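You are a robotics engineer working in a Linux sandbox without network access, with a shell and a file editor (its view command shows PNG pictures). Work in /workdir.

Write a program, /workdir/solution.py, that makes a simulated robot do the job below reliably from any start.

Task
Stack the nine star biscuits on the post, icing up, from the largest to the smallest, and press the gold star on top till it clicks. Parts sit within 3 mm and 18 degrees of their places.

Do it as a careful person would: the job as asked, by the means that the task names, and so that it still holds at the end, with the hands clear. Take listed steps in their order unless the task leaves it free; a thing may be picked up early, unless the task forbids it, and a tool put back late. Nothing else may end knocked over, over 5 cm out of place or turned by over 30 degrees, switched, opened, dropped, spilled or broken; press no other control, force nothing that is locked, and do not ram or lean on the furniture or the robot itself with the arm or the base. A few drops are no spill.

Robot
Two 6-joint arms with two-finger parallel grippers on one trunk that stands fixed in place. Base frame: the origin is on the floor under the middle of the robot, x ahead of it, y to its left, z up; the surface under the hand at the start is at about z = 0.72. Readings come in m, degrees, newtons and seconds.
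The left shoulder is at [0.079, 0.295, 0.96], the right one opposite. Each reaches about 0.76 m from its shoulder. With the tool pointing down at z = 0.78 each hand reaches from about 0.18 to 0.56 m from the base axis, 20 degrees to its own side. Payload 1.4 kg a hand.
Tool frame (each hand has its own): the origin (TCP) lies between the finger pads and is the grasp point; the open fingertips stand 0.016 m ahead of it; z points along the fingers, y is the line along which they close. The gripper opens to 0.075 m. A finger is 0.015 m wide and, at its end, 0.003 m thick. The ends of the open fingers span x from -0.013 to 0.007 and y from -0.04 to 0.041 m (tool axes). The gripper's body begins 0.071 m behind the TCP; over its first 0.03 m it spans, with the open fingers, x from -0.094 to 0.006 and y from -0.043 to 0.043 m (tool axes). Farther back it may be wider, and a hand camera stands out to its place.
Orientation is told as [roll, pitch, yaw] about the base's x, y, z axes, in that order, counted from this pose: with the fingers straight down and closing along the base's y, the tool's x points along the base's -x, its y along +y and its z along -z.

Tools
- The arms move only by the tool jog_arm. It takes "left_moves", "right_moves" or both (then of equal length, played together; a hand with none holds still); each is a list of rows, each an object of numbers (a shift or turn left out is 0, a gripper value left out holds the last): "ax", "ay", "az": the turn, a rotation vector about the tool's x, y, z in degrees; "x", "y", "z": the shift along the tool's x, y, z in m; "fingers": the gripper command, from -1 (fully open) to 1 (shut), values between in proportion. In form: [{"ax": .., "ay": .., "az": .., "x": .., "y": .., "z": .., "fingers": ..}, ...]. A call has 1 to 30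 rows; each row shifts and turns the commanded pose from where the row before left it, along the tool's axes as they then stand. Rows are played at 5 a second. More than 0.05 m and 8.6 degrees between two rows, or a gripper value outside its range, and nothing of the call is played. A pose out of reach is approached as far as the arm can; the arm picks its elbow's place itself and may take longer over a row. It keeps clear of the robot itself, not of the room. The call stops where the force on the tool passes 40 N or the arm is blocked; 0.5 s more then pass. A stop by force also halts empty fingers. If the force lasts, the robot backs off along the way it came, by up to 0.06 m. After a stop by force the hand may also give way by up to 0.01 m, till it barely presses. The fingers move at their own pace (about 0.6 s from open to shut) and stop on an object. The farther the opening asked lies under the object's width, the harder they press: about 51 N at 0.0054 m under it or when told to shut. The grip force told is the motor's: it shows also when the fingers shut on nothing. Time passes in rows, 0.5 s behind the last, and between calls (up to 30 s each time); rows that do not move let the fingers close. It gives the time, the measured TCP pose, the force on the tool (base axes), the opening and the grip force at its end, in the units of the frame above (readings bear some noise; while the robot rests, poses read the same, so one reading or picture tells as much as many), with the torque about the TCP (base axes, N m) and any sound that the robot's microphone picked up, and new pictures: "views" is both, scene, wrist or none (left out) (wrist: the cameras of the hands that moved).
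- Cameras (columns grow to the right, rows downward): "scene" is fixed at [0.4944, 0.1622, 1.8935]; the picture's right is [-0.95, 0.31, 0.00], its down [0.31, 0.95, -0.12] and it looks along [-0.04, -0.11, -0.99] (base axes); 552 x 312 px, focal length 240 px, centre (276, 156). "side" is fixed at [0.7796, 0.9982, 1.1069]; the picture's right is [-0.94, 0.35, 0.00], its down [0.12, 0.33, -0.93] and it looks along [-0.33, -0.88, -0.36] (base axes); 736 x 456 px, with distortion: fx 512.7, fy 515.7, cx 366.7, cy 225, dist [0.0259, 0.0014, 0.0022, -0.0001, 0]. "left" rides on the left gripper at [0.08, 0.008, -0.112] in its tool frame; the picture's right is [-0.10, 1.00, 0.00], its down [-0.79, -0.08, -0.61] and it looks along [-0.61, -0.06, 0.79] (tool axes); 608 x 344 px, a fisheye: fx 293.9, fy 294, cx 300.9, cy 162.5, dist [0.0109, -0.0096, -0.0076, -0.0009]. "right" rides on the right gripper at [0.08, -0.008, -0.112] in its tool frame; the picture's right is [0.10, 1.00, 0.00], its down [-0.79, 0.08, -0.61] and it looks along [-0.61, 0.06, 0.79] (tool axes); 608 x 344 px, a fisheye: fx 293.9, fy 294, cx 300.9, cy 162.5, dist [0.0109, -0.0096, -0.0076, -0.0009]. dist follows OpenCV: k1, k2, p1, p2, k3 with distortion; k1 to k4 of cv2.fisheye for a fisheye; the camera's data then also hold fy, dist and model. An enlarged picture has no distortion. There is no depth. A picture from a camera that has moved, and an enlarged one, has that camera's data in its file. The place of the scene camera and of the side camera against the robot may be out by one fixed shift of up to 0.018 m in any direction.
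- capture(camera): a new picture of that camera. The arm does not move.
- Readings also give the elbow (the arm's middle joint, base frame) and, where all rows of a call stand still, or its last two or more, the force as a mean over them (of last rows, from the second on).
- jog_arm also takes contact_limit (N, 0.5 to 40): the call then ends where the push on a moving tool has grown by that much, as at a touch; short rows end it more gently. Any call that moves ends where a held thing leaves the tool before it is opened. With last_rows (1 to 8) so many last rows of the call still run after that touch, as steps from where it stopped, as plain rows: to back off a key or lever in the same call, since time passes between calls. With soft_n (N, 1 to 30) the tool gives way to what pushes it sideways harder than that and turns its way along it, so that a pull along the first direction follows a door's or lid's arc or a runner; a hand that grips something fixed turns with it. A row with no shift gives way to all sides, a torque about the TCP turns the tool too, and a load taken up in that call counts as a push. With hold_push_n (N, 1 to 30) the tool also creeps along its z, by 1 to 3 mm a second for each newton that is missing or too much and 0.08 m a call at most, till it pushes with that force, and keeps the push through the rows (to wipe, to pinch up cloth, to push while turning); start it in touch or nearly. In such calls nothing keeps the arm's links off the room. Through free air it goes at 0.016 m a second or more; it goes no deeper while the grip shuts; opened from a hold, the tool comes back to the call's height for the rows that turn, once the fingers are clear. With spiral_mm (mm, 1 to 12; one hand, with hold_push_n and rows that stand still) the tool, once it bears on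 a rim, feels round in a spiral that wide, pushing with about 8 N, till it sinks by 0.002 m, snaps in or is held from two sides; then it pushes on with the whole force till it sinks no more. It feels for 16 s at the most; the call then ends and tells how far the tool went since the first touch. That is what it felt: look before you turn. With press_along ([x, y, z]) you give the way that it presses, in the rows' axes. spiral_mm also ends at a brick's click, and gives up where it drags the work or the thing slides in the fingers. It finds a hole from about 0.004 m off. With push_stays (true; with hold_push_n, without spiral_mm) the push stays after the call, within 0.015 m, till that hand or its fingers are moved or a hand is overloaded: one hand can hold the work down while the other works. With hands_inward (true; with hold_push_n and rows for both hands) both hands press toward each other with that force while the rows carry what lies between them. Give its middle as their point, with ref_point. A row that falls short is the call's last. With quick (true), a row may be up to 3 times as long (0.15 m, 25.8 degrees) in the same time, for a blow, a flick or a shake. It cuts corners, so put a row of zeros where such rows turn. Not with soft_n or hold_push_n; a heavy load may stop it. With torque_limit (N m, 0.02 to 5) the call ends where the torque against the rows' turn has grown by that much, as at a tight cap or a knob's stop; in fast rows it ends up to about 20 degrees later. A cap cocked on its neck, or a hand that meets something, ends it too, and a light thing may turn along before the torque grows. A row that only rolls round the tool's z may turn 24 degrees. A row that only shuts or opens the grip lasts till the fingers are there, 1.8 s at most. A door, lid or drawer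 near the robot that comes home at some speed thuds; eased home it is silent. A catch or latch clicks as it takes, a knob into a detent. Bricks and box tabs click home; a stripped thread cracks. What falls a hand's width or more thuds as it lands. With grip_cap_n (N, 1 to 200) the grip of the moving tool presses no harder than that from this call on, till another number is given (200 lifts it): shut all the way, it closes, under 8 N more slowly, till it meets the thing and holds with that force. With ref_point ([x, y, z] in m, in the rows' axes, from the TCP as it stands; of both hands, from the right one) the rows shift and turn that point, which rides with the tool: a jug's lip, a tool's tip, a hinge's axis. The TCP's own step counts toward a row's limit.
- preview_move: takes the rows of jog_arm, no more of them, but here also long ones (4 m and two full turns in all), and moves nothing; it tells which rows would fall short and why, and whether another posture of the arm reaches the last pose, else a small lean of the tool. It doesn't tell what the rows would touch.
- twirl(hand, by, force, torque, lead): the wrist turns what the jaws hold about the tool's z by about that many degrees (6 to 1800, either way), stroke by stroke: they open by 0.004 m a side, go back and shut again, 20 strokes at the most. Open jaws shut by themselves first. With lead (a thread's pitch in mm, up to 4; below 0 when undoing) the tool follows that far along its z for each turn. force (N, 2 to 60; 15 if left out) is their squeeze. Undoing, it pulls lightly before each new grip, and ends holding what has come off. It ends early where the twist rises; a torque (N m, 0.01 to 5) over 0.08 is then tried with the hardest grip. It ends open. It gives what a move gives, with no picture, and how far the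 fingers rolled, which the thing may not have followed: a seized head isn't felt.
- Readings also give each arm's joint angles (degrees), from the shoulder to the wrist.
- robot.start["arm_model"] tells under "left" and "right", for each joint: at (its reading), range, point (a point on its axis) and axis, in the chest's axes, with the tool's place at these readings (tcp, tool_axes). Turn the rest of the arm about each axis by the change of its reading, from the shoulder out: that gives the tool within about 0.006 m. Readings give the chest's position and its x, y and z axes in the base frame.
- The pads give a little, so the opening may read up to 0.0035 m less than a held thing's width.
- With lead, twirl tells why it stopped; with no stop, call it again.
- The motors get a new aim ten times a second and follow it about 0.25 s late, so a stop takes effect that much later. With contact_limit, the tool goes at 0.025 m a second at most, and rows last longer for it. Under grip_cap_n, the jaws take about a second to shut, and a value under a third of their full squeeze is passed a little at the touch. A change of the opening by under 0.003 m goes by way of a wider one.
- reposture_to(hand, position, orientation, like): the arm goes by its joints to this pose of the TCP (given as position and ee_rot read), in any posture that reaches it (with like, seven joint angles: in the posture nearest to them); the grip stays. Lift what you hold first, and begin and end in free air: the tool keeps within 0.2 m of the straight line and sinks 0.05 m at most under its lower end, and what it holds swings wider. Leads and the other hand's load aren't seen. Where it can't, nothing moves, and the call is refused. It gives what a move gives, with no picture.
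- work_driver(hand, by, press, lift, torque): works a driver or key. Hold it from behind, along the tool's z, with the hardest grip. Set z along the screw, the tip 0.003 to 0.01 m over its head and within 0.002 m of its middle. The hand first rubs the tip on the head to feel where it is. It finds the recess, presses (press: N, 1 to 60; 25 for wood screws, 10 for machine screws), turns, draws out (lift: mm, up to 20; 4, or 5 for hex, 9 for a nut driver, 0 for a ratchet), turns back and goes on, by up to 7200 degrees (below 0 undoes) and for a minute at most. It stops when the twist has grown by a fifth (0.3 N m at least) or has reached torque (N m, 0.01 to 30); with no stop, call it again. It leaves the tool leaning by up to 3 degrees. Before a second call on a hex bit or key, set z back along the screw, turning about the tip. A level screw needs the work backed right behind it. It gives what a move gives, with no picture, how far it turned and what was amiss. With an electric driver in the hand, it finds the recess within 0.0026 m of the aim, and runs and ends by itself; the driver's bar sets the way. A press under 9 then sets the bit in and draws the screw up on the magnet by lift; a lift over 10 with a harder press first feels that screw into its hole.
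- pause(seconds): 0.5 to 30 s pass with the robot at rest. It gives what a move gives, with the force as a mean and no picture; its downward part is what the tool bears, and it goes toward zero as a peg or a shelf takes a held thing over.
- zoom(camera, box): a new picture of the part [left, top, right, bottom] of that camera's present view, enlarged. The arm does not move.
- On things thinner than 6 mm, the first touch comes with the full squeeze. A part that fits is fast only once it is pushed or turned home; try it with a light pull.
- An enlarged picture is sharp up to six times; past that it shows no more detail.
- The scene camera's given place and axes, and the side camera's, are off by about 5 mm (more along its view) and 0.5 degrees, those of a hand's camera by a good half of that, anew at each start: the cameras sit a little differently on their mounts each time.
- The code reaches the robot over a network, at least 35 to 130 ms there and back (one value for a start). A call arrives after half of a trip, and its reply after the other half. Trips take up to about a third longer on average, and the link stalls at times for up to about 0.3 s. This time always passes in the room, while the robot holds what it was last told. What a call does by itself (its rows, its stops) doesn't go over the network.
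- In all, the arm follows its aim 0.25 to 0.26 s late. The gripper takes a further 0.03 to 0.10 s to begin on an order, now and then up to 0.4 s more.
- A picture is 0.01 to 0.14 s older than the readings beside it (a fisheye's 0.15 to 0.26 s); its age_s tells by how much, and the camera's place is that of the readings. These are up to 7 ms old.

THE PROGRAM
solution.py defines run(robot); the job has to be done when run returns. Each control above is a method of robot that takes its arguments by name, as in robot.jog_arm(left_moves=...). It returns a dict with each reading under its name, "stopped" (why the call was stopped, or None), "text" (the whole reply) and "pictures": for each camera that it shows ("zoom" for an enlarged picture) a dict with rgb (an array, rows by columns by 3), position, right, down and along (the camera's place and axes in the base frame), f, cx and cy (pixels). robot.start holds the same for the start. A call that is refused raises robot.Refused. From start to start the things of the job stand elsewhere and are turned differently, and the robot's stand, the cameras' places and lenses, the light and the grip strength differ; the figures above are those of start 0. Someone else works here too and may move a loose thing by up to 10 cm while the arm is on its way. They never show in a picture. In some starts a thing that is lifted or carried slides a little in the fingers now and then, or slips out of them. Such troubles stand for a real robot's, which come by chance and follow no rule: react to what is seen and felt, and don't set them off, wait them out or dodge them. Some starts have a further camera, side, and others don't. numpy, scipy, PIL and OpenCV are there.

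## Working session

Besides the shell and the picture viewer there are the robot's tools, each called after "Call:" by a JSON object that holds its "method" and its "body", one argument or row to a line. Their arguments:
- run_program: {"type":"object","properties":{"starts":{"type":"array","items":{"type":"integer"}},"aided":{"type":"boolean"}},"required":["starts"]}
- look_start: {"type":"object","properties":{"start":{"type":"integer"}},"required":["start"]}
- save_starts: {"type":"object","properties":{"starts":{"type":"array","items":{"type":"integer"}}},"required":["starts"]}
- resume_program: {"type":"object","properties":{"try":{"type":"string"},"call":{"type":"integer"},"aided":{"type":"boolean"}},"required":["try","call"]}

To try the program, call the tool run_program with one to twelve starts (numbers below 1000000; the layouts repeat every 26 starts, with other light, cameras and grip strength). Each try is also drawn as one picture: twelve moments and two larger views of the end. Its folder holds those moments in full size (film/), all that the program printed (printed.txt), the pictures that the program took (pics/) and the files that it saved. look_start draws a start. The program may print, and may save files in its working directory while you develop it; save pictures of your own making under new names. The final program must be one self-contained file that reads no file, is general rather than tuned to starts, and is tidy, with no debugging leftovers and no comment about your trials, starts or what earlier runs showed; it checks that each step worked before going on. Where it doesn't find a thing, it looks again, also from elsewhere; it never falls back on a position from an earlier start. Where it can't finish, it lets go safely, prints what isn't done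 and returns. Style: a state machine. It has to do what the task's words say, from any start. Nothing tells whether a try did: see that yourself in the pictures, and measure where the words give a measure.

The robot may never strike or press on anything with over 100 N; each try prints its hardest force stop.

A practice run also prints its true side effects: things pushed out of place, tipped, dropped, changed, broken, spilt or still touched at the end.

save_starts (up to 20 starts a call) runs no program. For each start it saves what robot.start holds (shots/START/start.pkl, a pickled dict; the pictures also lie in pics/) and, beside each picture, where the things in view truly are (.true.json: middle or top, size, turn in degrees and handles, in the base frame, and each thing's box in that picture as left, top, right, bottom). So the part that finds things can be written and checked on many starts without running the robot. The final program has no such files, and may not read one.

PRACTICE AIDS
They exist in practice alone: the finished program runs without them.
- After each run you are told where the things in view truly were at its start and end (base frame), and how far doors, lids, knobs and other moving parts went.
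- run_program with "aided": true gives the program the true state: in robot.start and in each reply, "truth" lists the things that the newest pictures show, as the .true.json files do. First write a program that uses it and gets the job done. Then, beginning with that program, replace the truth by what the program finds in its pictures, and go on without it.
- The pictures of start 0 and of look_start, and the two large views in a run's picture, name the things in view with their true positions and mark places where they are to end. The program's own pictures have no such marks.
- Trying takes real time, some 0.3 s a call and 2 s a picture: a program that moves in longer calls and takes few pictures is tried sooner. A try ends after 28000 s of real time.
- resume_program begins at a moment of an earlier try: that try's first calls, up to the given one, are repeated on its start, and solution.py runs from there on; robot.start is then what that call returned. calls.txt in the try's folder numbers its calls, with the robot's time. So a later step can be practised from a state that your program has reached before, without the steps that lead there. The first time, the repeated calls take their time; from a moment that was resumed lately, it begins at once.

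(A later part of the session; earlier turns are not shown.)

View /workdir/runs/052_start94/film.png

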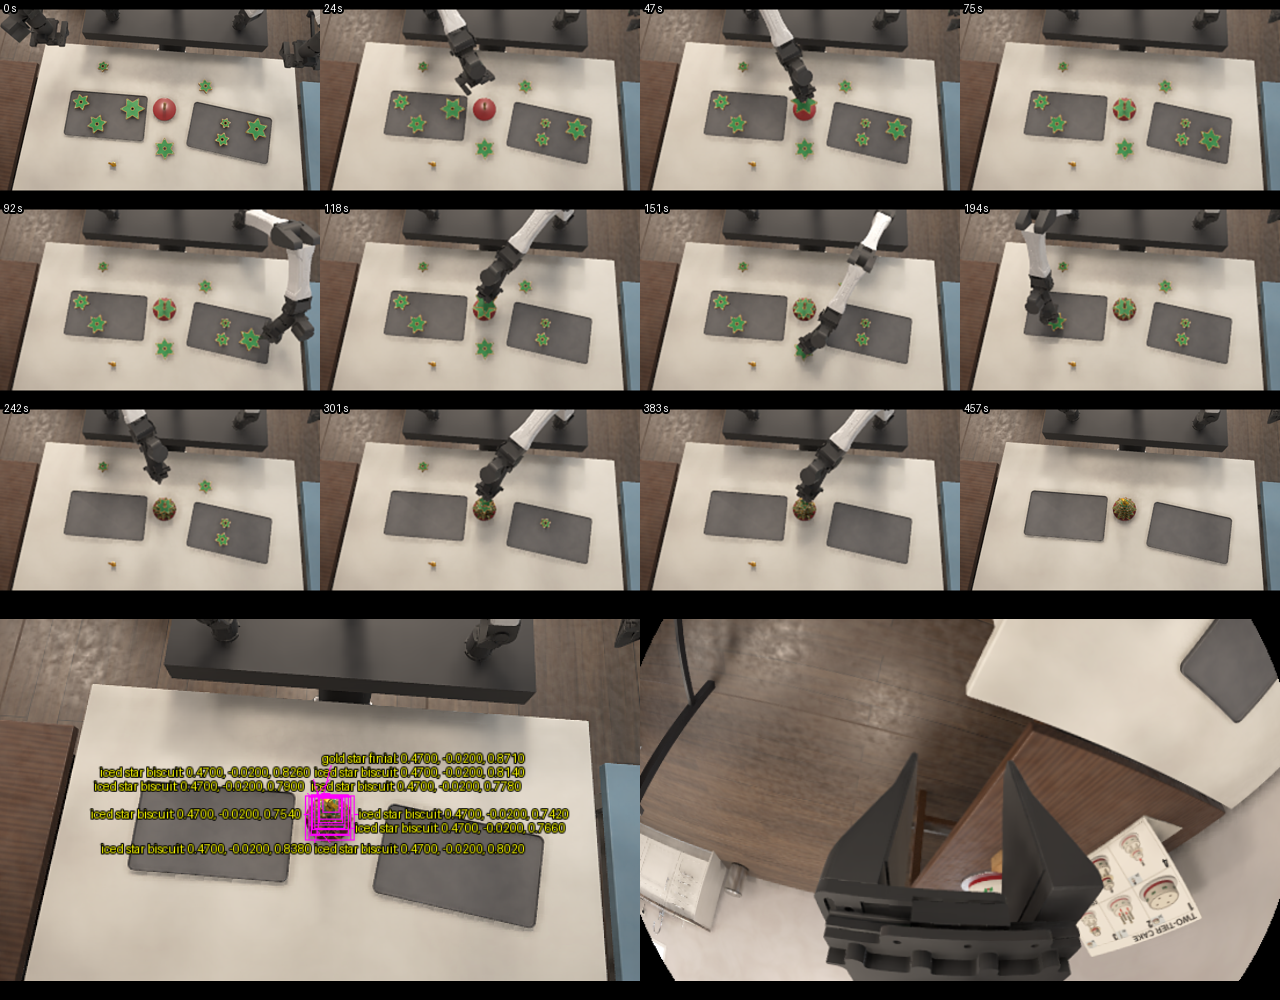

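```bash
cd /workdir; for r in 028 029 030 031 033 034 035 036 037 038; do echo "=== $r"; ls runs/${r}_start60 | grep -v -E "^(ov_|look_)" | tr '\n' ' '; echo; grep -h "^>" runs/${r}_start60/log.txt 2>/dev/null | cut -c1-230 | head -14; done
```

```text
=== 028
calls.txt film film.png log.txt pics printed.txt solution.py 
> gripped open 6.4 F [ 0. -1.  2.] M [-0.01, 0.02, -0.02] lag [-1.1 -0.5 -1.9] 0.3 ([0.369, 0.481, 0.731], 49.0, 0, [0.725, 0.737]) ([0.494, 0.451, 0.724], -71.0, 0, [0.72, 0.729])
> lift open 6.6 F [ 0.9 -1.1 -2.6] M [0.02, 0.04, 0.03] lag [4.1 2.1 6.5] 1.3 ([0.363, 0.478, 0.738], 50.0, 2, [0.73, 0.745]) ([0.488, 0.449, 0.728], -71.0, 2, [0.72, 0.736])
> 12 s later open 6.8 F [ 0.3  1.1 -2. ] M [-0.01, 0.0, 0.04] lag [4.3 2.3 6.5] 1.3 ([0.363, 0.478, 0.738], 50.0, 2, [0.73, 0.745]) ([0.488, 0.449, 0.728], -70.0, 2, [0.72, 0.736])
> twist 15 open 7.0 F [-0.5 -0.5  0. ] M [-0.03, 0.0, -0.03] lag [1.5 3.  0.1] 1.5 ([0.367, 0.478, 0.731], 50.0, 0, [0.725, 0.737]) ([0.491, 0.45, 0.724], -70.0, 0, [0.72, 0.729])
> twist -15 open 7.4 F [-0.1  0.5  0. ] M [0.02, 0.01, 0.05] lag [-0.7 -0.5  0.7] 0.7 ([0.369, 0.482, 0.731], 49.0, 0, [0.725, 0.737]) ([0.494, 0.452, 0.724], -71.0, 0, [0.72, 0.729])
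> twist 30 open 10.0 F [-0.2 -0.5  0.6] M [0.04, -0.05, -0.01] lag [-2.7 -1.7 -4. ] 1.2 ([0.369, 0.482, 0.731], 49.0, 0, [0.725, 0.737]) ([0.494, 0.452, 0.724], -71.0, 0, [0.72, 0.729])
> twist -30 open 10.0 F [ 0.2  0.4 -0.1] M [0.01, 0.01, -0.02] lag [-3.1 -0.8 -1.8] 0.6 ([0.369, 0.482, 0.731], 49.0, 0, [0.725, 0.737]) ([0.494, 0.452, 0.724], -71.0, 0, [0.72, 0.729])
> lift open 10.0 F [ 0.5 -1.1 -0.9] M [0.05, -0.02, 0.05] lag [ 0.7 -0.5  1.7] 0.4 ([0.369, 0.482, 0.731], 49.0, 0, [0.725, 0.737]) ([0.494, 0.452, 0.724], -71.0, 0, [0.72, 0.729])
> harder open 14.0 F [-0.2 -0.4  1.3] M [0.01, -0.04, 0.01] lag [-5.5 -3.5 -6.3] 1.7 ([0.37, 0.483, 0.731], 49.0, 0, [0.725, 0.737]) ([0.494, 0.452, 0.724], -71.0, 0, [0.72, 0.729])
> twist 20 open 14.0 F [-0.6  0.6  0. ] M [-0.06, -0.01, 0.04] lag [-2.3 -2.  -3.7] 1.0 ([0.37, 0.483, 0.731], 49.0, 0, [0.725, 0.737]) ([0.494, 0.452, 0.724], -71.0, 0, [0.72, 0.729])
> twist -20 open 14.0 F [ 1.2  0.7 -0.4] M [-0.02, -0.02, 0.02] lag [-3.3 -1.6 -1.9] 1.0 ([0.37, 0.483, 0.731], 49.0, 0, [0.725, 0.737]) ([0.494, 0.452, 0.724], -71.0, 0, [0.72, 0.729])
> lift open 14.0 F [ 0.9  0.4 -1.5] M [0.0, 0.01, -0.01] lag [-0.4 -0.9  1.1] 0.3 ([0.37, 0.483, 0.731], 49.0, 0, [0.725, 0.737]) ([0.494, 0.452, 0.724], -71.0, 0, [0.72, 0.729])
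> pitch 10 open 14.0 F [-0.9 -0.4  0.2] M [0.02, -0.05, -0.03] lag [-3.7 -0.6 -2.3] 1.2 ([0.37, 0.483, 0.731], 49.0, 0, [0.725, 0.737]) ([0.495, 0.452, 0.724], -71.0, 0, [0.72, 0.729])
> pitch -10 open 14.0 F [ 0.3  0.4 -0.1] M [0.01, 0.01, 0.0] lag [-2.9 -0.8 -3.1] 0.5 ([0.37, 0.483, 0.731], 49.0, 0, [0.725, 0.737]) ([0.495, 0.452, 0.724], -71.0, 0, [0.72, 0.729])
=== 029
calls.txt film film.png log.txt pics printed.txt solution.py 
> press 199 2 z 1.3 open 0.0 F [-0.8 -0.2  2.4] M [0.02, -0.04, -0.01] lag [-6.3 -3.  -5.2] 1.5 ([0.368, 0.48, 0.731], 49.0, 0, [0.725, 0.737]) ([0.493, 0.451, 0.724], -71.0, 0, [0.72, 0.729])
> press 199 5 z 1.9 open 0.0 F [-0.1 -0.4  0.3] M [0.02, 0.0, 0.02] lag [0. 0. 0.] 0.0 ([0.368, 0.48, 0.731], 49.0, 0, [0.725, 0.737]) ([0.493, 0.451, 0.724], -71.0, 0, [0.72, 0.729])
> press 199 8 z 0.9 open 0.0 F [1.  0.  2.4] M [-0.01, 0.01, 0.01] lag [-8.2 -4.8 -5.1] 1.9 ([0.368, 0.48, 0.731], 49.0, 0, [0.725, 0.737]) ([0.493, 0.451, 0.724], -71.0, 0, [0.72, 0.729])
> press 199 11 z 0.9 open 0.0 F [0.5 0.6 2.3] M [0.03, -0.04, -0.02] lag [-8.8 -4.9 -5.3] 2.1 ([0.368, 0.481, 0.731], 49.0, 0, [0.724, 0.737]) ([0.493, 0.451, 0.724], -71.0, 0, [0.72, 0.729])
> up open 0.0 F [ 0.2 -0.1 -0.5] M [-0.01, -0.03, 0.0] lag [2.  1.4 4. ] 0.7 ([0.368, 0.481, 0.731], 49.0, 0, [0.724, 0.737]) ([0.493, 0.451, 0.724], -71.0, 0, [0.72, 0.729])
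> press 139 2 z 0.6 open 0.0 F [-0.1  1.3  7.3] M [0.02, 0.05, -0.01] lag [-12.1  -8.2 -14.1] 3.1 ([0.369, 0.481, 0.73], 49.0, 0, [0.724, 0.737]) ([0.493, 0.451, 0.724], -71.0, 0, [0.72, 0.729])
> press 139 5 z -1.1 open 0.0 F [-0.7 -0.8 18.4] M [-0.12, 0.02, -0.02] lag [-36.  -22.7 -30.8] 8.6 ([0.369, 0.481, 0.73], 49.0, 0, [0.724, 0.737]) ([0.493, 0.451, 0.724], -71.0, 0, [0.72, 0.729])
> up open 0.0 F [ 0.  -0.9 -0.8] M [0.02, 0.01, -0.01] lag [4.4 2.5 5.4] 0.7 ([0.369, 0.481, 0.73], 49.0, 1, [0.724, 0.737]) ([0.493, 0.451, 0.724], -71.0, 0, [0.72, 0.729])
> press 259 2 z 0.1 open 0.0 F [-0.3 -0.9  6.5] M [-0.01, 0.02, -0.03] lag [-12.1  -5.9 -13.4] 2.9 ([0.369, 0.481, 0.73], 49.0, 1, [0.724, 0.737]) ([0.493, 0.451, 0.724], -71.0, 0, [0.72, 0.729])
> press 259 5 z -1.4 open 0.0 F [-2.4 -2.2 20.2] M [-0.06, 0.01, 0.01] lag [-33.9 -18.5 -30.1] 7.7 ([0.369, 0.481, 0.73], 49.0, 0, [0.724, 0.736]) ([0.493, 0.451, 0.724], -71.0, 0, [0.72, 0.729])
> up open 0.0 F [-0.2  0.2 -0.5] M [0.03, 0.02, 0.0] lag [4.  3.3 2.9] 0.7 ([0.369, 0.481, 0.73], 49.0, 0, [0.724, 0.736]) ([0.493, 0.451, 0.724], -71.0, 0, [0.72, 0.729])
> press 199 2 z 0.9 open 0.0 F [1.1 0.  2.2] M [-0.06, 0.01, -0.02] lag [-4.4 -2.7 -5.6] 1.0 ([0.369, 0.481, 0.73], 49.0, 0, [0.724, 0.736]) ([0.493, 0.451, 0.724], -71.0, 0, [0.72, 0.729])
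> press 199 5 z 1.3 open 0.0 F [-0.2 -0.2 -1.3] M [-0.03, -0.02, 0.0] lag [0. 0. 0.] 0.0 ([0.369, 0.481, 0.73], 49.0, 0, [0.724, 0.736]) ([0.493, 0.451, 0.724], -71.0, 0, [0.72, 0.729])
> press 199 8 z 1.4 open 0.0 F [-0.4 -0.4 -0.1] M [0.01, 0.01, 0.0] lag [0. 0. 0.] 0.0 ([0.369, 0.481, 0.73], 49.0, 0, [0.724, 0.736]) ([0.493, 0.451, 0.724], -71.0, 0, [0.72, 0.729])
=== 030
calls.txt film film.png log.txt pics printed.txt solution.py 
> solve None
=== 031
calls.txt film film.png log.txt pics printed.txt solution.py 
> gripped open 6.8 F [-0.8 -1.3  3.6] M [-0.01, 0.03, 0.0] lag [-1.6 -0.8 -3.5] 0.8 ([0.37, 0.481, 0.731], 49.0, 0, [0.725, 0.737]) ([0.494, 0.452, 0.724], -71.0, 0, [0.72, 0.729])
> lifted open 6.8 F [ 0.  -0.2 -3.8] M [0.0, 0.05, 0.06] lag [14.1  6.4 11. ] 3.6 ([0.363, 0.478, 0.738], 49.0, 2, [0.731, 0.746]) ([0.488, 0.449, 0.728], -71.0, 2, [0.72, 0.736])
> 0 30s open 7.0 F [-0.3  0.3 -2. ] M [0.01, 0.02, 0.08] lag [13.2  6.  10.2] 3.3 ([0.364, 0.479, 0.739], 49.0, 2, [0.731, 0.746]) ([0.488, 0.449, 0.728], -71.0, 2, [0.72, 0.737])
> 0 60s open 7.2 F [ 0.2 -0.3 -1.7] M [-0.02, -0.01, 0.03] lag [12.7  5.7  9.6] 3.2 ([0.365, 0.48, 0.739], 49.0, 2, [0.731, 0.747]) ([0.489, 0.449, 0.728], -71.0, 2, [0.72, 0.737])
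> 0 90s open 7.2 F [-0.7  0.9 -1.5] M [-0.01, 0.04, 0.02] lag [12.2  5.5  9.2] 3.1 ([0.365, 0.48, 0.739], 49.0, 2, [0.731, 0.747]) ([0.489, 0.449, 0.728], -71.0, 2, [0.72, 0.737])
> 0 120s open 7.8 F [-0.6  0.5 -2.5] M [0.04, 0.01, -0.01] lag [11.8  5.5  9.1] 3.0 ([0.366, 0.48, 0.738], 49.0, 2, [0.731, 0.746]) ([0.49, 0.45, 0.728], -71.0, 2, [0.72, 0.736])
> 0 150s open 7.8 F [-0.4 -0.4 -1.5] M [0.01, 0.03, 0.03] lag [11.6  5.5  8.9] 3.0 ([0.366, 0.48, 0.739], 49.0, 2, [0.731, 0.746]) ([0.49, 0.45, 0.728], -71.0, 2, [0.72, 0.736])
> down open 2.0 F [-0.1 -0.4  0. ] M [0.0, 0.02, -0.01] lag [-0.2 -2.6  1. ] 0.7 ([0.365, 0.48, 0.731], 49.0, 0, [0.725, 0.738]) ([0.49, 0.45, 0.724], -71.0, 0, [0.72, 0.729])
> gripped open 6.4 F [-0.9  0.3 -0.2] M [-0.06, -0.01, 0.01] lag [-2.6 -3.3 -3.5] 0.6 ([0.367, 0.481, 0.731], 49.0, 0, [0.725, 0.738]) ([0.491, 0.45, 0.724], -71.0, 0, [0.72, 0.729])
> lifted open 7.2 F [-0.7 -0.6 -2.6] M [0.0, 0.06, 0.0] lag [14.1  5.6  9.5] 3.5 ([0.364, 0.478, 0.739], 49.0, 2, [0.731, 0.746]) ([0.489, 0.447, 0.728], -71.0, 2, [0.72, 0.736])
> 1 30s open 7.8 F [-0.6 -0.4 -1.4] M [-0.01, 0.02, -0.02] lag [13.3  5.4  9.1] 3.4 ([0.365, 0.478, 0.738], 49.0, 2, [0.731, 0.746]) ([0.489, 0.448, 0.728], -71.0, 2, [0.72, 0.736])
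> 1 60s open 7.8 F [-0.2 -0.3 -2.3] M [-0.01, 0.02, -0.01] lag [12.9  5.3  8.9] 3.3 ([0.365, 0.478, 0.738], 49.0, 2, [0.731, 0.746]) ([0.49, 0.448, 0.728], -71.0, 2, [0.72, 0.736])
> 1 90s open 7.8 F [-0.3 -0.2 -2.4] M [-0.02, 0.02, -0.01] lag [12.7  5.1  8.8] 3.3 ([0.366, 0.478, 0.738], 49.0, 2, [0.731, 0.746]) ([0.49, 0.448, 0.728], -71.0, 2, [0.72, 0.736])
> 1 120s open 7.8 F [ 0.  -1.1 -1.8] M [-0.01, 0.06, -0.01] lag [12.5  5.   8.7] 3.2 ([0.366, 0.478, 0.739], 49.0, 2, [0.731, 0.746]) ([0.49, 0.448, 0.728], -71.0, 2, [0.72, 0.736])
=== 033
calls.txt film film.png log.txt pics printed.txt solution.py 
> 0 lifted open 7.0 F [ 0.   0.1 -1.3] M [-0.01, 0.03, 0.0] lag [11.8  7.2  8.7] 3.2 ([0.364, 0.478, 0.738], 50.0, 2, [0.731, 0.746]) ([0.489, 0.449, 0.728], -70.0, 2, [0.72, 0.736])
> 0 90s open 7.8 F [-0.1 -0.3 -1.3] M [0.02, 0.0, 0.02] lag [10.5  5.8  8.2] 2.9 ([0.365, 0.479, 0.737], 49.0, 1, [0.73, 0.744]) ([0.49, 0.45, 0.727], -71.0, 1, [0.72, 0.735])
> down open 2.0 F [ 0.7 -0.9  0. ] M [-0.05, -0.03, 0.04] lag [-0.6 -1.   0.5] 0.4 ([0.37, 0.482, 0.731], 49.0, 0, [0.725, 0.737]) ([0.494, 0.451, 0.724], -71.0, 0, [0.72, 0.729])
> 1 lifted open 6.8 F [ 0.8  0.4 -2.9] M [-0.01, 0.04, 0.02] lag [12.3  5.  10.1] 3.4 ([0.365, 0.479, 0.739], 49.0, 2, [0.731, 0.747]) ([0.489, 0.448, 0.729], -71.0, 2, [0.72, 0.737])
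> 1 90s open 7.2 F [-0.1  0.4 -2.7] M [-0.01, 0.06, 0.04] lag [11.9  4.2  9.1] 3.1 ([0.365, 0.479, 0.739], 49.0, 2, [0.731, 0.746]) ([0.489, 0.449, 0.728], -71.0, 2, [0.72, 0.736])
> down open 1.8 F [-0.5 -0.3 -0.9] M [0.0, 0.02, 0.0] lag [ 4.8 -0.2  2.9] 0.7 ([0.371, 0.483, 0.731], 48.0, 0, [0.725, 0.738]) ([0.495, 0.45, 0.724], -72.0, 0, [0.72, 0.729])
> 2 lifted open 7.0 F [-1.2  0.6 -0.1] M [-0.04, 0.05, 0.0] lag [14.7  6.4  8.2] 3.5 ([0.364, 0.478, 0.737], 48.0, 1, [0.73, 0.744]) ([0.488, 0.446, 0.727], -72.0, 1, [0.72, 0.735])
> 2 90s open 7.8 F [-0.7  0.6 -1.4] M [-0.04, 0.05, -0.06] lag [13.9  5.9  8.3] 3.2 ([0.365, 0.478, 0.736], 48.0, 1, [0.729, 0.743]) ([0.489, 0.446, 0.727], -72.0, 1, [0.72, 0.733])
> down open 2.0 F [0.6 0.2 0. ] M [-0.03, 0.0, -0.02] lag [2.5 0.8 3.3] 0.5 ([0.372, 0.483, 0.732], 47.0, 1, [0.725, 0.738]) ([0.495, 0.448, 0.724], -73.0, 0, [0.72, 0.729])
> 3 lifted open 7.2 F [-1.4  0.  -1.5] M [-0.01, 0.01, 0.0] lag [14.4  5.6  9.3] 3.8 ([0.365, 0.479, 0.738], 47.0, 2, [0.73, 0.745]) ([0.488, 0.444, 0.728], -73.0, 2, [0.72, 0.735])
> 3 90s open 7.8 F [ 0.2  0.3 -0.8] M [-0.01, 0.01, 0.02] lag [12.2  4.3  8.5] 3.5 ([0.367, 0.481, 0.738], 47.0, 2, [0.73, 0.745]) ([0.49, 0.445, 0.727], -73.0, 1, [0.72, 0.735])
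> down open 2.0 F [-0.3  0.7 -0.5] M [0.03, -0.02, 0.02] lag [3.2 0.7 1.4] 0.3 ([0.367, 0.481, 0.732], 47.0, 1, [0.725, 0.738]) ([0.49, 0.446, 0.724], -73.0, 0, [0.72, 0.729])
> 4 lifted open 7.0 F [-0.3  0.4 -2. ] M [0.01, 0.06, 0.02] lag [15.1  6.7 11.5] 4.1 ([0.364, 0.479, 0.739], 47.0, 2, [0.731, 0.747]) ([0.487, 0.444, 0.728], -73.0, 2, [0.72, 0.736])
> 4 90s open 7.8 F [ 0.  -0.3 -2.9] M [-0.01, 0.04, -0.02] lag [12.   5.4  9.6] 3.5 ([0.367, 0.481, 0.74], 47.0, 2, [0.732, 0.748]) ([0.49, 0.445, 0.728], -73.0, 2, [0.72, 0.737])
=== 034
calls.txt film film.png log.txt pics printed.txt solution.py 
> press 139 0s at [ 5.1  4.3 -8.8] open 0.0 F [-2.1 -0.1 18.2] M [-0.02, -0.03, -0.03] lag [-31.7 -27.6 -29.5] 8.4 ([0.367, 0.479, 0.731], 50.0, 0, [0.725, 0.737]) ([0.492, 0.45, 0.724], -70.0, 0, [0.72, 0.729])
> press 139 30s at [ 5.6  4.2 -8.7] open 0.0 F [ 0.2  0.6 16.6] M [-0.03, 0.01, -0.02] lag [-32.2 -27.5 -29.6] 8.5 ([0.368, 0.478, 0.731], 50.0, 0, [0.725, 0.737]) ([0.493, 0.449, 0.724], -70.0, 0, [0.72, 0.729])
> press 139 60s at [ 5.9  4.1 -8.7] open 0.0 F [-0.5  0.1 16.6] M [-0.04, 0.03, -0.02] lag [-32.5 -27.4 -29.6] 8.6 ([0.369, 0.478, 0.731], 50.0, 0, [0.725, 0.737]) ([0.493, 0.449, 0.724], -70.0, 0, [0.72, 0.729])
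> press 139 90s at [ 6.3  4.1 -8.8] open 0.0 F [-1.8 -0.3 16. ] M [-0.05, -0.01, -0.03] lag [-32.9 -27.4 -29.5] 8.7 ([0.369, 0.478, 0.731], 50.0, 0, [0.725, 0.737]) ([0.494, 0.449, 0.724], -70.0, 0, [0.72, 0.729])
> press 139 120s at [ 6.9  4.3 -8.8] open 0.0 F [-0.9 -0.1 16.1] M [-0.02, 0.01, 0.01] lag [-33.5 -27.6 -29.5] 8.7 ([0.37, 0.478, 0.731], 50.0, 0, [0.725, 0.737]) ([0.494, 0.449, 0.724], -70.0, 0, [0.72, 0.729])
> press 139 150s at [ 7.3  4.3 -8.8] open 0.0 F [-1.  -0.8 16.6] M [0.0, -0.01, 0.01] lag [-33.9 -27.6 -29.5] 8.8 ([0.37, 0.478, 0.731], 50.0, 0, [0.725, 0.737]) ([0.495, 0.449, 0.724], -70.0, 0, [0.72, 0.729])
> press 139 180s at [ 7.7  4.2 -8.9] open 0.0 F [-0.6  0.  16.7] M [-0.03, 0.0, 0.0] lag [-34.3 -27.5 -29.4] 8.9 ([0.37, 0.478, 0.731], 50.0, 0, [0.724, 0.737]) ([0.495, 0.449, 0.724], -70.0, 0, [0.72, 0.729])
> press 139 210s at [ 8.   4.2 -8.9] open 0.0 F [-1.6 -0.2 15.3] M [0.01, 0.02, 0.01] lag [-34.6 -27.5 -29.4] 8.9 ([0.371, 0.478, 0.731], 50.0, 0, [0.724, 0.737]) ([0.496, 0.449, 0.724], -70.0, 0, [0.72, 0.729])
> press 139 end at [ 8.2  4.  -8.8] open 0.0 F [-1.1  0.6 15.3] M [-0.08, 0.0, 0.05] lag [-34.8 -27.3 -29.5] 9.0 ([0.371, 0.478, 0.73], 50.0, 0, [0.724, 0.737]) ([0.496, 0.449, 0.724], -70.0, 0, [0.72, 0.729])
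> up open 0.0 F [-0.9 -0.9 -1.1] M [0.03, 0.01, 0.0] lag [3.8 0.8 2.9] 0.2 ([0.371, 0.478, 0.73], 50.0, 0, [0.724, 0.737]) ([0.496, 0.449, 0.724], -70.0, 0, [0.72, 0.729])
=== 035
calls.txt film film.png log.txt pics printed.txt solution.py 
> 0 120s 2.7 [6.8, 7.0, 7.2, 7.6, 8.0] open 8.0 F [-0.2 -0.3 -1.4] M [0.0, 0.03, -0.01] lag [9.1 5.2 8.4] 2.6 ([0.364, 0.478, 0.737], 49.0, 1, [0.73, 0.744]) ([0.488, 0.449, 0.727], -71.0, 1, [0.72, 0.735])
> down open 2.0 F [ 0.3  1.1 -0.2] M [0.01, -0.02, 0.0] lag [1.1 0.9 2.8] 0.5 ([0.37, 0.482, 0.731], 48.0, 0, [0.725, 0.738]) ([0.494, 0.45, 0.724], -72.0, 0, [0.72, 0.729])
> 1 120s 3.0 [7.0, 7.2, 7.6, 8.0, 8.0] open 8.0 F [-0.4 -0.4 -1.9] M [-0.01, 0.01, 0.04] lag [11.   5.1  9.5] 2.7 ([0.367, 0.479, 0.738], 49.0, 2, [0.73, 0.745]) ([0.491, 0.448, 0.728], -71.0, 2, [0.72, 0.735])
> down open 2.0 F [ 0.8 -0.6 -0.3] M [0.0, -0.03, -0.01] lag [2.  0.9 3. ] 0.3 ([0.369, 0.482, 0.732], 48.0, 0, [0.725, 0.738]) ([0.493, 0.45, 0.724], -72.0, 0, [0.72, 0.729])
> 2 120s 2.8 [7.0, 7.2, 7.4, 8.0, 8.0] open 8.0 F [ 0.5 -0.4 -2.5] M [-0.03, 0.01, 0.03] lag [10.8  4.5  8.8] 2.6 ([0.364, 0.478, 0.737], 49.0, 1, [0.729, 0.744]) ([0.489, 0.446, 0.727], -72.0, 1, [0.72, 0.734])
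> down open 2.0 F [-0.7  0.1  0.2] M [-0.01, -0.02, 0.03] lag [1.  0.6 1.7] 0.4 ([0.37, 0.482, 0.732], 47.0, 1, [0.725, 0.738]) ([0.494, 0.448, 0.724], -73.0, 0, [0.72, 0.729])
> 3 120s 3.0 [6.8, 7.0, 7.2, 8.0, 8.0] open 8.0 F [ 0.   0.2 -1.5] M [-0.01, 0.0, 0.01] lag [11.2  5.1  8.7] 2.7 ([0.366, 0.478, 0.737], 48.0, 1, [0.73, 0.744]) ([0.489, 0.445, 0.727], -72.0, 1, [0.72, 0.734])
> down open 2.0 F [-0.7 -0.4  0.4] M [0.0, 0.01, -0.03] lag [2.  1.1 1.6] 0.6 ([0.37, 0.481, 0.732], 47.0, 1, [0.726, 0.739]) ([0.493, 0.447, 0.724], -73.0, 0, [0.72, 0.729])
> 4 90s 2.9 [6.8, 7.0, 7.2, 11.0] open 11.0 F [ 0.8  0.2 -0.5] M [-0.01, 0.02, 0.0] lag [3.9 2.2 3.7] 1.0 ([0.366, 0.479, 0.732], 48.0, 1, [0.725, 0.739]) ([0.489, 0.445, 0.724], -72.0, 0, [0.72, 0.729])
> down open 1.8 F [ 0.7 -0.4  0.5] M [-0.02, -0.03, -0.01] lag [2.3 1.2 3.2] 0.5 ([0.365, 0.478, 0.732], 48.0, 1, [0.725, 0.739]) ([0.488, 0.445, 0.724], -72.0, 0, [0.72, 0.729])
> 5 60s 2.9 [6.8, 7.0, 11.0] open 11.0 F [-0.2 -0.2  0.2] M [-0.03, 0.0, -0.01] lag [4.5 2.7 3.1] 1.2 ([0.359, 0.475, 0.732], 48.0, 1, [0.725, 0.739]) ([0.483, 0.442, 0.724], -72.0, 0, [0.72, 0.729])
> down open 2.0 F [ 0.7  0.1 -0.9] M [-0.03, -0.03, 0.0] lag [-0.3 -1.7  0.5] 0.4 ([0.359, 0.474, 0.732], 48.0, 1, [0.725, 0.739]) ([0.483, 0.442, 0.724], -72.0, 0, [0.72, 0.729])
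> 6 60s 2.6 [6.8, 7.0, 11.0] open 11.0 F [ 0.9  0.2 -0.7] M [-0.01, -0.01, 0.0] lag [4.6 1.5 4. ] 1.3 ([0.354, 0.471, 0.732], 48.0, 1, [0.725, 0.739]) ([0.478, 0.439, 0.724], -72.0, 0, [0.72, 0.729])
> down open 1.8 F [ 1.1  0.7 -0.9] M [-0.01, -0.02, -0.01] lag [-0.9 -1.1  1. ] 0.3 ([0.353, 0.47, 0.732], 49.0, 1, [0.725, 0.739]) ([0.477, 0.438, 0.724], -71.0, 0, [0.72, 0.729])
=== 036
calls.txt film film.png log.txt pics printed.txt solution.py 
=== 037
calls.txt film film.png log.txt pics printed.txt solution.py 
> 0 10s 2.9 [6.8, 6.8, 6.8, 6.8, 7.0, 11.0] open 11.0 F [-0.9  0.5 -0.7] M [0.0, -0.03, -0.03] lag [11.6  6.2  6.2] 2.4 ([0.31, 0.439, 0.732], 51.0, 1, [0.725, 0.739]) ([0.435, 0.413, 0.724], -69.0, 0, [0.72, 0.729])
> 1 20s 2.8 [6.8, 6.8, 6.8, 7.0, 7.0, 7.0, 7.0, 7.0, 7.0, 7.0, 11.0] open 11.0 F [-0.5  0.2 -0.6] M [-0.02, 0.07, 0.01] lag [10.5  4.   4.9] 2.1 ([0.305, 0.436, 0.732], 51.0, 1, [0.725, 0.739]) ([0.431, 0.41, 0.724], -69.0, 0, [0.
> 2 22s 3.2 [6.8, 6.8, 6.8, 6.8, 6.8, 6.8, 6.8, 7.0, 7.0, 7.0, 7.0, 11.0] open 11.0 F [-0.4  0.  -0.7] M [-0.01, 0.01, -0.01] lag [8.8 4.1 3.2] 1.6 ([0.299, 0.433, 0.732], 51.0, 1, [0.725, 0.739]) ([0.425, 0.407, 0.724], -69.0, 0,
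> 3 26s 2.7 [6.8, 6.8, 7.0, 7.0, 7.0, 7.0, 7.0, 7.0, 7.0, 7.0, 7.0, 7.2, 7.2, 11.0] open 11.0 F [ 0.2 -0.8  0.3] M [0.0, 0.04, 0.01] lag [9.7 3.9 3.5] 1.9 ([0.295, 0.429, 0.732], 52.0, 1, [0.725, 0.739]) ([0.421, 0.405, 0.724], -6
> 4 28s 3.1 [6.8, 7.0, 7.0, 7.0, 7.0, 7.0, 7.0, 7.0, 7.0, 7.0, 7.2, 7.2, 7.2, 7.2, 11.0] open 11.0 F [ 0.1  0.6 -0.5] M [0.0, 0.01, 0.0] lag [5.9 2.7 0.7] 1.0 ([0.289, 0.426, 0.732], 52.0, 1, [0.726, 0.739]) ([0.415, 0.402, 0.724]
> 5 40s 2.4 [7.0, 7.0, 7.0, 7.0, 7.0, 7.0, 7.2, 7.2, 7.2, 7.2, 7.2, 7.2, 7.2, 7.4, 7.4, 7.4, 7.4, 7.4, 7.6, 7.8, 8.0] open 8.0 F [ 0.7 -0.4 -2.5] M [0.02, 0.03, 0.03] lag [ 9.1  3.1 18.5] 2.3 ([0.281, 0.421, 0.738], 53.0, 2, [0.73
> 6 40s 2.5 [7.0, 7.0, 7.0, 7.0, 7.0, 7.0, 7.0, 7.0, 7.2, 7.2, 7.2, 7.2, 7.2, 7.2, 7.2, 7.4, 7.4, 7.4, 7.4, 7.4, 7.6] open 7.6 F [ 1.1  0.6 -2.1] M [0.02, 0.01, 0.01] lag [ 9.6  3.4 19. ] 2.4 ([0.283, 0.422, 0.739], 52.0, 2, [0.73
> 7 40s 2.1 [6.8, 7.0, 7.0, 7.0, 7.0, 7.0, 7.0, 7.0, 7.0, 7.0, 7.2, 7.2, 7.2, 7.2, 7.2, 7.4, 7.4, 7.4, 7.4, 7.4, 7.6] open 7.6 F [-0.2  0.  -2.3] M [0.01, 0.03, 0.0] lag [ 9.1  3.4 18.6] 2.1 ([0.283, 0.423, 0.738], 52.0, 1, [0.731
=== 038
calls.txt film film.png log.txt pics printed.txt solution.py 
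> twist 15 open 6.8 F [-1.2  0.9  0.1] M [-0.02, -0.01, -0.13] lag [5.2 5.3 3.2] 2.1 ([0.315, 0.435, 0.732], 59.0, 1, [0.726, 0.739]) ([0.443, 0.427, 0.724], -61.0, 0, [0.72, 0.729])
> twist -15 open 6.8 F [ 0.8  0.4 -2.4] M [-0.06, -0.01, 0.12] lag [8.7 4.4 4.7] 2.1 ([0.309, 0.44, 0.733], 37.0, 1, [0.726, 0.74]) ([0.424, 0.384, 0.725], -83.0, 0, [0.72, 0.73])
> twist 0 open 7.0 F [-1.   0.4 -2.4] M [-0.01, -0.03, -0.12] lag [12.   9.2  6.7] 3.2 ([0.313, 0.434, 0.733], 46.0, 1, [0.726, 0.74]) ([0.436, 0.397, 0.725], -74.0, 0, [0.72, 0.729])
> press 201 3 open 0.0 F [-0.6  0.1  0.4] M [0.04, -0.04, -0.02] lag [0. 0. 0.] 0.0 ([0.318, 0.44, 0.732], 47.0, 1, [0.725, 0.739]) ([0.442, 0.404, 0.724], -73.0, 0, [0.72, 0.729])
> up open 0.0 F [-0.4 -0.1 -1.5] M [-0.01, -0.05, 0.0] lag [3.5 0.2 2.2] 0.8 ([0.318, 0.44, 0.732], 47.0, 1, [0.725, 0.739]) ([0.442, 0.404, 0.724], -73.0, 0, [0.72, 0.729])
> press 261 4 open 0.0 F [-2.9 -3.8 19.8] M [-0.11, -0.05, -0.01] lag [-14.5   3.4 -13.8] 3.2 ([0.315, 0.441, 0.731], 47.0, 1, [0.724, 0.739]) ([0.439, 0.405, 0.724], -73.0, 0, [0.72, 0.729])
> up open 0.0 F [ 0.2 -0.6 -0.9] M [0.04, 0.0, 0.0] lag [3.1 1.  3.9] 0.8 ([0.316, 0.442, 0.731], 47.0, 1, [0.724, 0.739]) ([0.439, 0.406, 0.724], -73.0, 0, [0.72, 0.729])
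> press 141 11 open 0.0 F [ 0.3 -0.2 10.9] M [-0.02, -0.03, 0.0] lag [-91.5 -57.1 -67. ] 21.9 ([0.316, 0.442, 0.731], 46.0, 0, [0.724, 0.737]) ([0.44, 0.406, 0.724], -74.0, 0, [0.72, 0.729])
> up open 0.0 F [ 0.  -1.2 -1. ] M [0.02, 0.01, 0.03] lag [-36.5 -28.  -72.4] 15.4 ([0.316, 0.443, 0.731], 46.0, 1, [0.724, 0.737]) ([0.44, 0.406, 0.724], -74.0, 0, [0.72, 0.729])
```

Call:
{"method": "look_start", "body": {
  "start": 8
}}

```text
t: 0.0
left_position: [0.2846, 0.1748, 1.002]
left_ee_rot: [0.1, -0.1, -0.2]
left_wrist_force: [0.2, -1.0, 0.0]
left_moment: [-0.03, 0.04, 0.0]
left_opening: 0.075
left_finger_force: 0.0
left_joint angles: [25.1, 5.3, 0.0, 94.0, 80.6, 90.2, 24.9]
left_elbow: [0.1001, 0.2809, 1.2232]
right_position: [0.3551, -0.4823, 0.9422]
right_ee_rot: [-0.8, -0.1, -0.1]
right_wrist_force: [-0.8, 0.5, 0.4]
right_moment: [0.02, -0.02, 0.01]
right_opening: 0.075
right_finger_force: 0.1
right_joint angles: [-28.0, 24.9, 0.0, 82.6, 72.0, 90.7, -27.9]
right_elbow: [0.176, -0.362, 1.1991]
chest position: [-0.0, 0.0001, 0.9598]
chest axes: [[1.0, 0.0, 0.0], [0.0, 1.0, 0.0], [0.0, 0.0, 1.0]]
pictures: runs/053_start8/pics/000_scene.png, runs/053_start8/pics/000_right.png, runs/053_start8/pics/000_left.png, runs/053_start8/pics/000_side.png
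```

```bash
cd /workdir; ls runs/028_start60/pics | head -40; ls runs/039_start86 | head -30; cat runs/039_start86/printed.txt | tail -20; ls runs/053_start8/pics
```

```text
000_left.json
000_left.png
000_right.json
000_right.png
000_scene.json
000_scene.png
000_side.json
000_side.png
003_zoom.json
003_zoom.png
008_zoom.json
008_zoom.png
011_scene.json
011_scene.png
012_zoom.json
012_zoom.png
013_zoom.json
013_zoom.png
014_zoom.json
014_zoom.png
015_zoom.json
015_zoom.png
016_zoom.json
016_zoom.png
017_zoom.json
017_zoom.png
018_zoom.json
018_zoom.png
019_zoom.json
019_zoom.png
020_zoom.json
020_zoom.png
021_zoom.json
021_zoom.png
024_zoom.json
024_zoom.png
025_zoom.json
025_zoom.png
028_zoom.json
028_zoom.png
calls.txt
film
film.png
log.txt
look_000.pkl
look_001.pkl
look_002.pkl
look_003.pkl
look_004.pkl
look_005.pkl
look_006.pkl
look_007.pkl
look_008.pkl
look_009.pkl
look_010.pkl
look_011.pkl
look_012.pkl
look_013.pkl
look_014.pkl
look_015.pkl
look_016.pkl
look_017.pkl
look_018.pkl
look_019.pkl
look_020.pkl
look_021.pkl
look_022.pkl
look_023.pkl
look_024.pkl
look_025.pkl
142s    !! thud None
191s pick: biscuit 5 is not where it was seen
272s carry: biscuit 6 slipped from the fingers
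304s carry: biscuit 6 slipped from the fingers
344s carry: biscuit 6 slipped from the fingers
349s Not done: 5 of 9 biscuits are stacked, and the gold star was not seen clicked on the post.
354s end 354.3 222
000_left.json
000_left.png
000_right.json
000_right.png
000_scene.json
000_scene.png
000_side.json
000_side.png
```

View /workdir/runs/053_start8/pics/000_side.png

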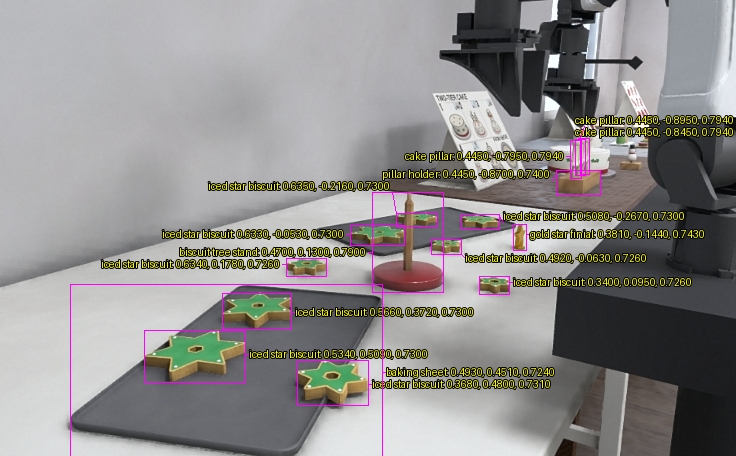

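```bash
cd /workdir; grep -n "k=5" -A3 runs/039_start86/log.txt | cut -c1-140 | head -50; ls runs/028_start60/pics | tail -30 | tr '\n' ' '; cat runs/038_start60/solution.py | tail -60
```

```text
105:256s approach k=5 left az=49 lean=42 r0 s0 open=2.0 calls=156
106-   [50] biscuit [0.99] 357 [ 3.2 -7.5  3.6] [-0.2  0.6  0.9]
107:259s pick k=5 left az=50 lean=42 r0 s0 open=2.0 calls=158
108-   [51] biscuit [0.99] 357 [ 0.1 -0.4  0.1] [ 0.1 -0.   0.1]
109-   settle 0 0.5 [0.4 0.3 0.1] 0.1
110:267s carry k=5 left az=50 lean=42 r0 s0 open=7.3 calls=165
111-carry: biscuit 6 slipped from the fingers
112:272s recover k=5 left az=-26 lean=42 r0 s0 open=9.9 calls=167
113:274s survey k=5 left az=-26 lean=42 r0 s0 open=2.0 calls=169
114-   stand [470.8 133.2 721.4] ranks [4.97, 5.9, 6.88, 7.76] bare [(644, 0.85, [0.38, -0.14])]
115:279s inspect k=5 left az=-26 lean=42 r0 s0 open=2.0 calls=177
116-   [52] stand [0.82, 0.78] 295 [ 2.1 -3.5 -1.8] [-0.3 -0.5 -1. ]
117:285s approach k=5 left az=51 lean=42 r0 s0 open=2.0 calls=179
118-   [53] biscuit [0.99] 358 [ 2.3 -5.6  3.7] [0.3 0.5 1.1]
119:289s pick k=5 left az=52 lean=42 r0 s0 open=2.0 calls=181
120-   [54] biscuit [0.99] 357 [ 0.3 -0.4  0. ] [ 0.1 -0.   0. ]
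121-   settle 1 0.5 [0.5 0.2 0.1] 0.2
122:298s carry k=5 left az=52 lean=42 r0 s0 open=7.3 calls=189
123-carry: biscuit 6 slipped from the fingers
124:304s recover k=5 left az=33 lean=42 r0 s0 open=9.9 calls=191
125:308s survey k=5 left az=33 lean=42 r0 s0 open=2.0 calls=194
126-   stand [472.3 130.1 719.2] ranks [4.95, 5.9, 6.87, 7.76, 9.7] bare [(644, 0.86, [0.38, -0.14])]
127:313s inspect k=5 left az=33 lean=42 r0 s0 open=2.0 calls=202
128-   [55] stand [0.84, 0.79] 301 [-0.7 -1.4 -1.3] [ 0.3  0.  -0.1]
129:319s approach k=5 left az=52 lean=42 r0 s0 open=2.0 calls=204
130-   [56] biscuit [0.99] 357 [ 3.1 -6.3  4.8] [-0.4  0.   1.3]
131:325s pick k=5 left az=53 lean=42 r0 s0 open=2.0 calls=206
132-   [57] biscuit [0.99] 357 [ 1.3 -1.   0.5] [ 0.1 -0.1 -0. ]
133-   settle 2 0.2 [0.  0.2 0.2] 0.4
134:340s carry k=5 left az=53 lean=42 r0 s0 open=7.5 calls=215
135-carry: biscuit 6 slipped from the fingers
136:344s recover k=5 left az=-27 lean=42 r0 s0 open=9.9 calls=217
137:349s give_up k=5 left az=-27 lean=42 r0 s0 open=2.0 calls=220
138-Not done: 5 of 9 biscuits are stacked, and the gold star was not seen clicked on the post.
139:350s leave k=5 left az=-27 lean=42 r0 s0 open=2.0 calls=221
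140-end 354.3 222
083_left.json 083_left.png 087_side.json 087_side.png 088_left.json 088_left.png 090_side.json 090_side.png 091_left.json 091_left.png 095_side.json 095_side.png 096_left.json 096_left.png 099_side.json 099_side.png 100_left.json 100_left.png 103_side.json 103_side.png 104_left.json 104_left.png 107_side.json 107_side.png 108_left.json 108_left.png 113_side.json 113_side.png 114_left.json 114_left.png def _fo2(self,aims,rest=1):
    r=_fo(self,aims,rest);MOVES.append((self.side,_T[0],self.aim.p,self.aim.rot,self.reading.p,self.reading.rot,self.joints,self.reply[self.side+'_wrist_force'],rest,len(aims)));return r
Arm.follow=_fo2
def _trace(J,g):
    a=J.arm;print('     at',spin(-UP*J.way.azimuth)@(a.pose.p-g.p)*1000,'lag',spin(-UP*J.way.azimuth)@(a.aim.p-a.reading.p)*1000,'F',a.force,a.joints[1:4])
Job.trace=_trace
def run(robot):
    try: Job(Counted(robot)).run();print('end',_T[0],CALLS[0])
    finally: pickle.dump((MOVES,{k:v for k,v in robot.start.items() if k!='pictures'}),open('moves.pkl','wb'))


def tell(J,label):
    T=J.robot.capture(camera=J.arm.side)['truth']
    near=lambda s:min([t for t in T if s in t['name']],key=lambda t:length(np.array(t['centre'])-J.part.pose.p),default=None)
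    f=lambda t:t and (t['centre'],t['yaw'],t['tilt'],t['foot_top_z'])
    a=J.arm
    print(f'> {label} open {a.opening*1000:.1f} F',np.array(a.reply[a.side+'_wrist_force']),'M',a.reply[a.side+'_moment'],'lag',(a.aim.p-a.reading.p)*1000,f'{a.aim.angle_to(a.reading):.1f}',f(near('iced')),f(near('sheet')))
def about(pose,point,turn): return Pose(point,spin(turn))@pose.shifted(-point)
def goto_biscuit(robot,rank=5):
    J=Job(Counted(robot));J.prepare();J.survey();J.inspect()
    J.table.biscuits=[p for p in J.table.biscuits if p.rank>rank-0.5];J.table.count=rank
    s=J.choose()
    while s!=J.pick: s=s()
    return J
def grip(J,spread=HOLE_SPREAD):
    arm, way = J.arm, J.way
    arm.set_opening(0.0)
    arm.reach(before(in_hole(J.part.pose, way), way, 0.0, 0.016), 0.1, 0.003, 1)
    J.see_biscuit(0.02)
    g = in_hole(J.part.pose, way)
    arm.reach(g, 0.03, 0.0009, 5)
    arm.set_opening(spread)
    return g
def resumed(robot,run):
    st={'arm_model':{'left': {'at': [25.08, 5.35, 0.0, 93.98, 80.61, 90.17, 24.91], 'range': [[-148.0, 173.0], [-88.0, 118.0], [0.0, 0.0], [2.0, 175.0], [-88.0, 88.0], [2.0, 178.0], [-118.0, 118.0]], 'point': [[0.06, 0.3, -0.0409], [0.0781, 0.2915, 0.0], [0.0781, 0.2915, 0.0], [0.1004, 0.2811, 0.2629], [0.3281, 0.1745, 0.2824], [0.364, 0.1577, 0.2084], [0.3283, 0.1745, 0.1731]], 'axis': [[0.0, 0.0, -1.0], [0.4239, 0.9057, 0.0], [0.0, 0.0, 0.0], [0.4239, 0.9057, 0.0], [0.4239, 0.9057, 0.0], [0.9057, -0.4239, 0.0012], [-0.0024, -0.0022, 1.0]], 'slides': [False, False, False, False, False, False, False], 'tcp': [0.2846, 0.1749, 0.042], 'tool_axes': [[-1.0, 0.0029, -0.0023], [0.0029, 1.0, 0.0022], [0.0024, 0.0022, -1.0]]}, 'right': {'at': [-27.97, 24.94, 0.0, 82.6, 72.01, 90.67, -27.87], 'range': [[-148.0, 173.0], [-88.0, 118.0], [0.0, 0.0], [2.0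, 175.0], [-88.0, 88.0], [2.0, 178.0], [-118.0, 118.0]], 'point': [[0.06, -0.3, -0.0409], [0.0777, -0.3094, 0.0], [0.0777, -0.3094, 0.0], [0.176, -0.3616, 0.2394], [0.3983, -0.4796, 0.2227], [0.4337, -0.4984, 0.149], [0.3988, -0.4804, 0.1134]], 'axis': [[0.0, 0.0, 1.0], [0.469, 0.8832, 0.0], [0.0, 0.0, 0.0], [0.469, 0.8832, 0.0], [0.469, 0.8832, 0.0], [-0.8832, 0.469, -0.0078], [0.0014, -0.014, -0.9999]], 'slides': [False, False, False, False, False, False, False], 'tcp': [0.355, -0.4822, -0.0176], 'tool_axes': [[-1.0, 0.0018, -0.0015], [0.0018, 0.9999, -0.014], [0.0014, -0.014, -0.9999]]}}};pics={}
    for c in ('left','right'):
        r=robot.capture(camera=c);pics[c]=r['pictures'][c]
    st.update({k:v for k,v in robot.pause(seconds=0.5).items() if k!='pictures'});st['pictures']=pics
    class R:
        start=st;Refused=robot.Refused
        def __getattr__(s,n): return getattr(robot,n)
    return R()
def run(robot):
    robot=resumed(robot,'035_start60')
    J=goto_biscuit(robot);a=J.arm
    g=grip(J,0.0115)
    for ang in (15,-15,0):
        a.slide(about(g,J.part.pose.p,UP*ang).shifted(UP*0.004),0.03,3);tell(J,f'twist {ang}')
    a.reach(g.shifted(UP*0.002),0.02,0.001,3);a.set_opening(0.002);a.slide(g.shifted(UP*0.03));J.see_biscuit(0.03)
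    a.set_opening(0.0)
    way=Way(a,35,20)
    for az,r in ((201,0.027),(261,0.027),(141,0.027)):
        a.travel(before(hand_pose(J.part.pose.p,way.azimuth,way.lean),way,0.0,0.04));J.see_biscuit(0.03)
        g=hand_pose(J.part.pose.p+r*heading(az),way.azimuth,way.lean)
        a.reach(g.shifted(UP*0.006),0.04,0.001,4)
        for i in range(12):
            if a.slide(Pose(np.r_[g.p[:2],a.pose.p[2]-0.006],g.rot),0.03) or a.reply['left_wrist_force'][2]>15: break
        tell(J,f'press {az} {i}')
        a.note(robot.pause(seconds=10))
        a.relax();a.slide(a.pose.shifted(UP*0.03));tell(J,'up')
```

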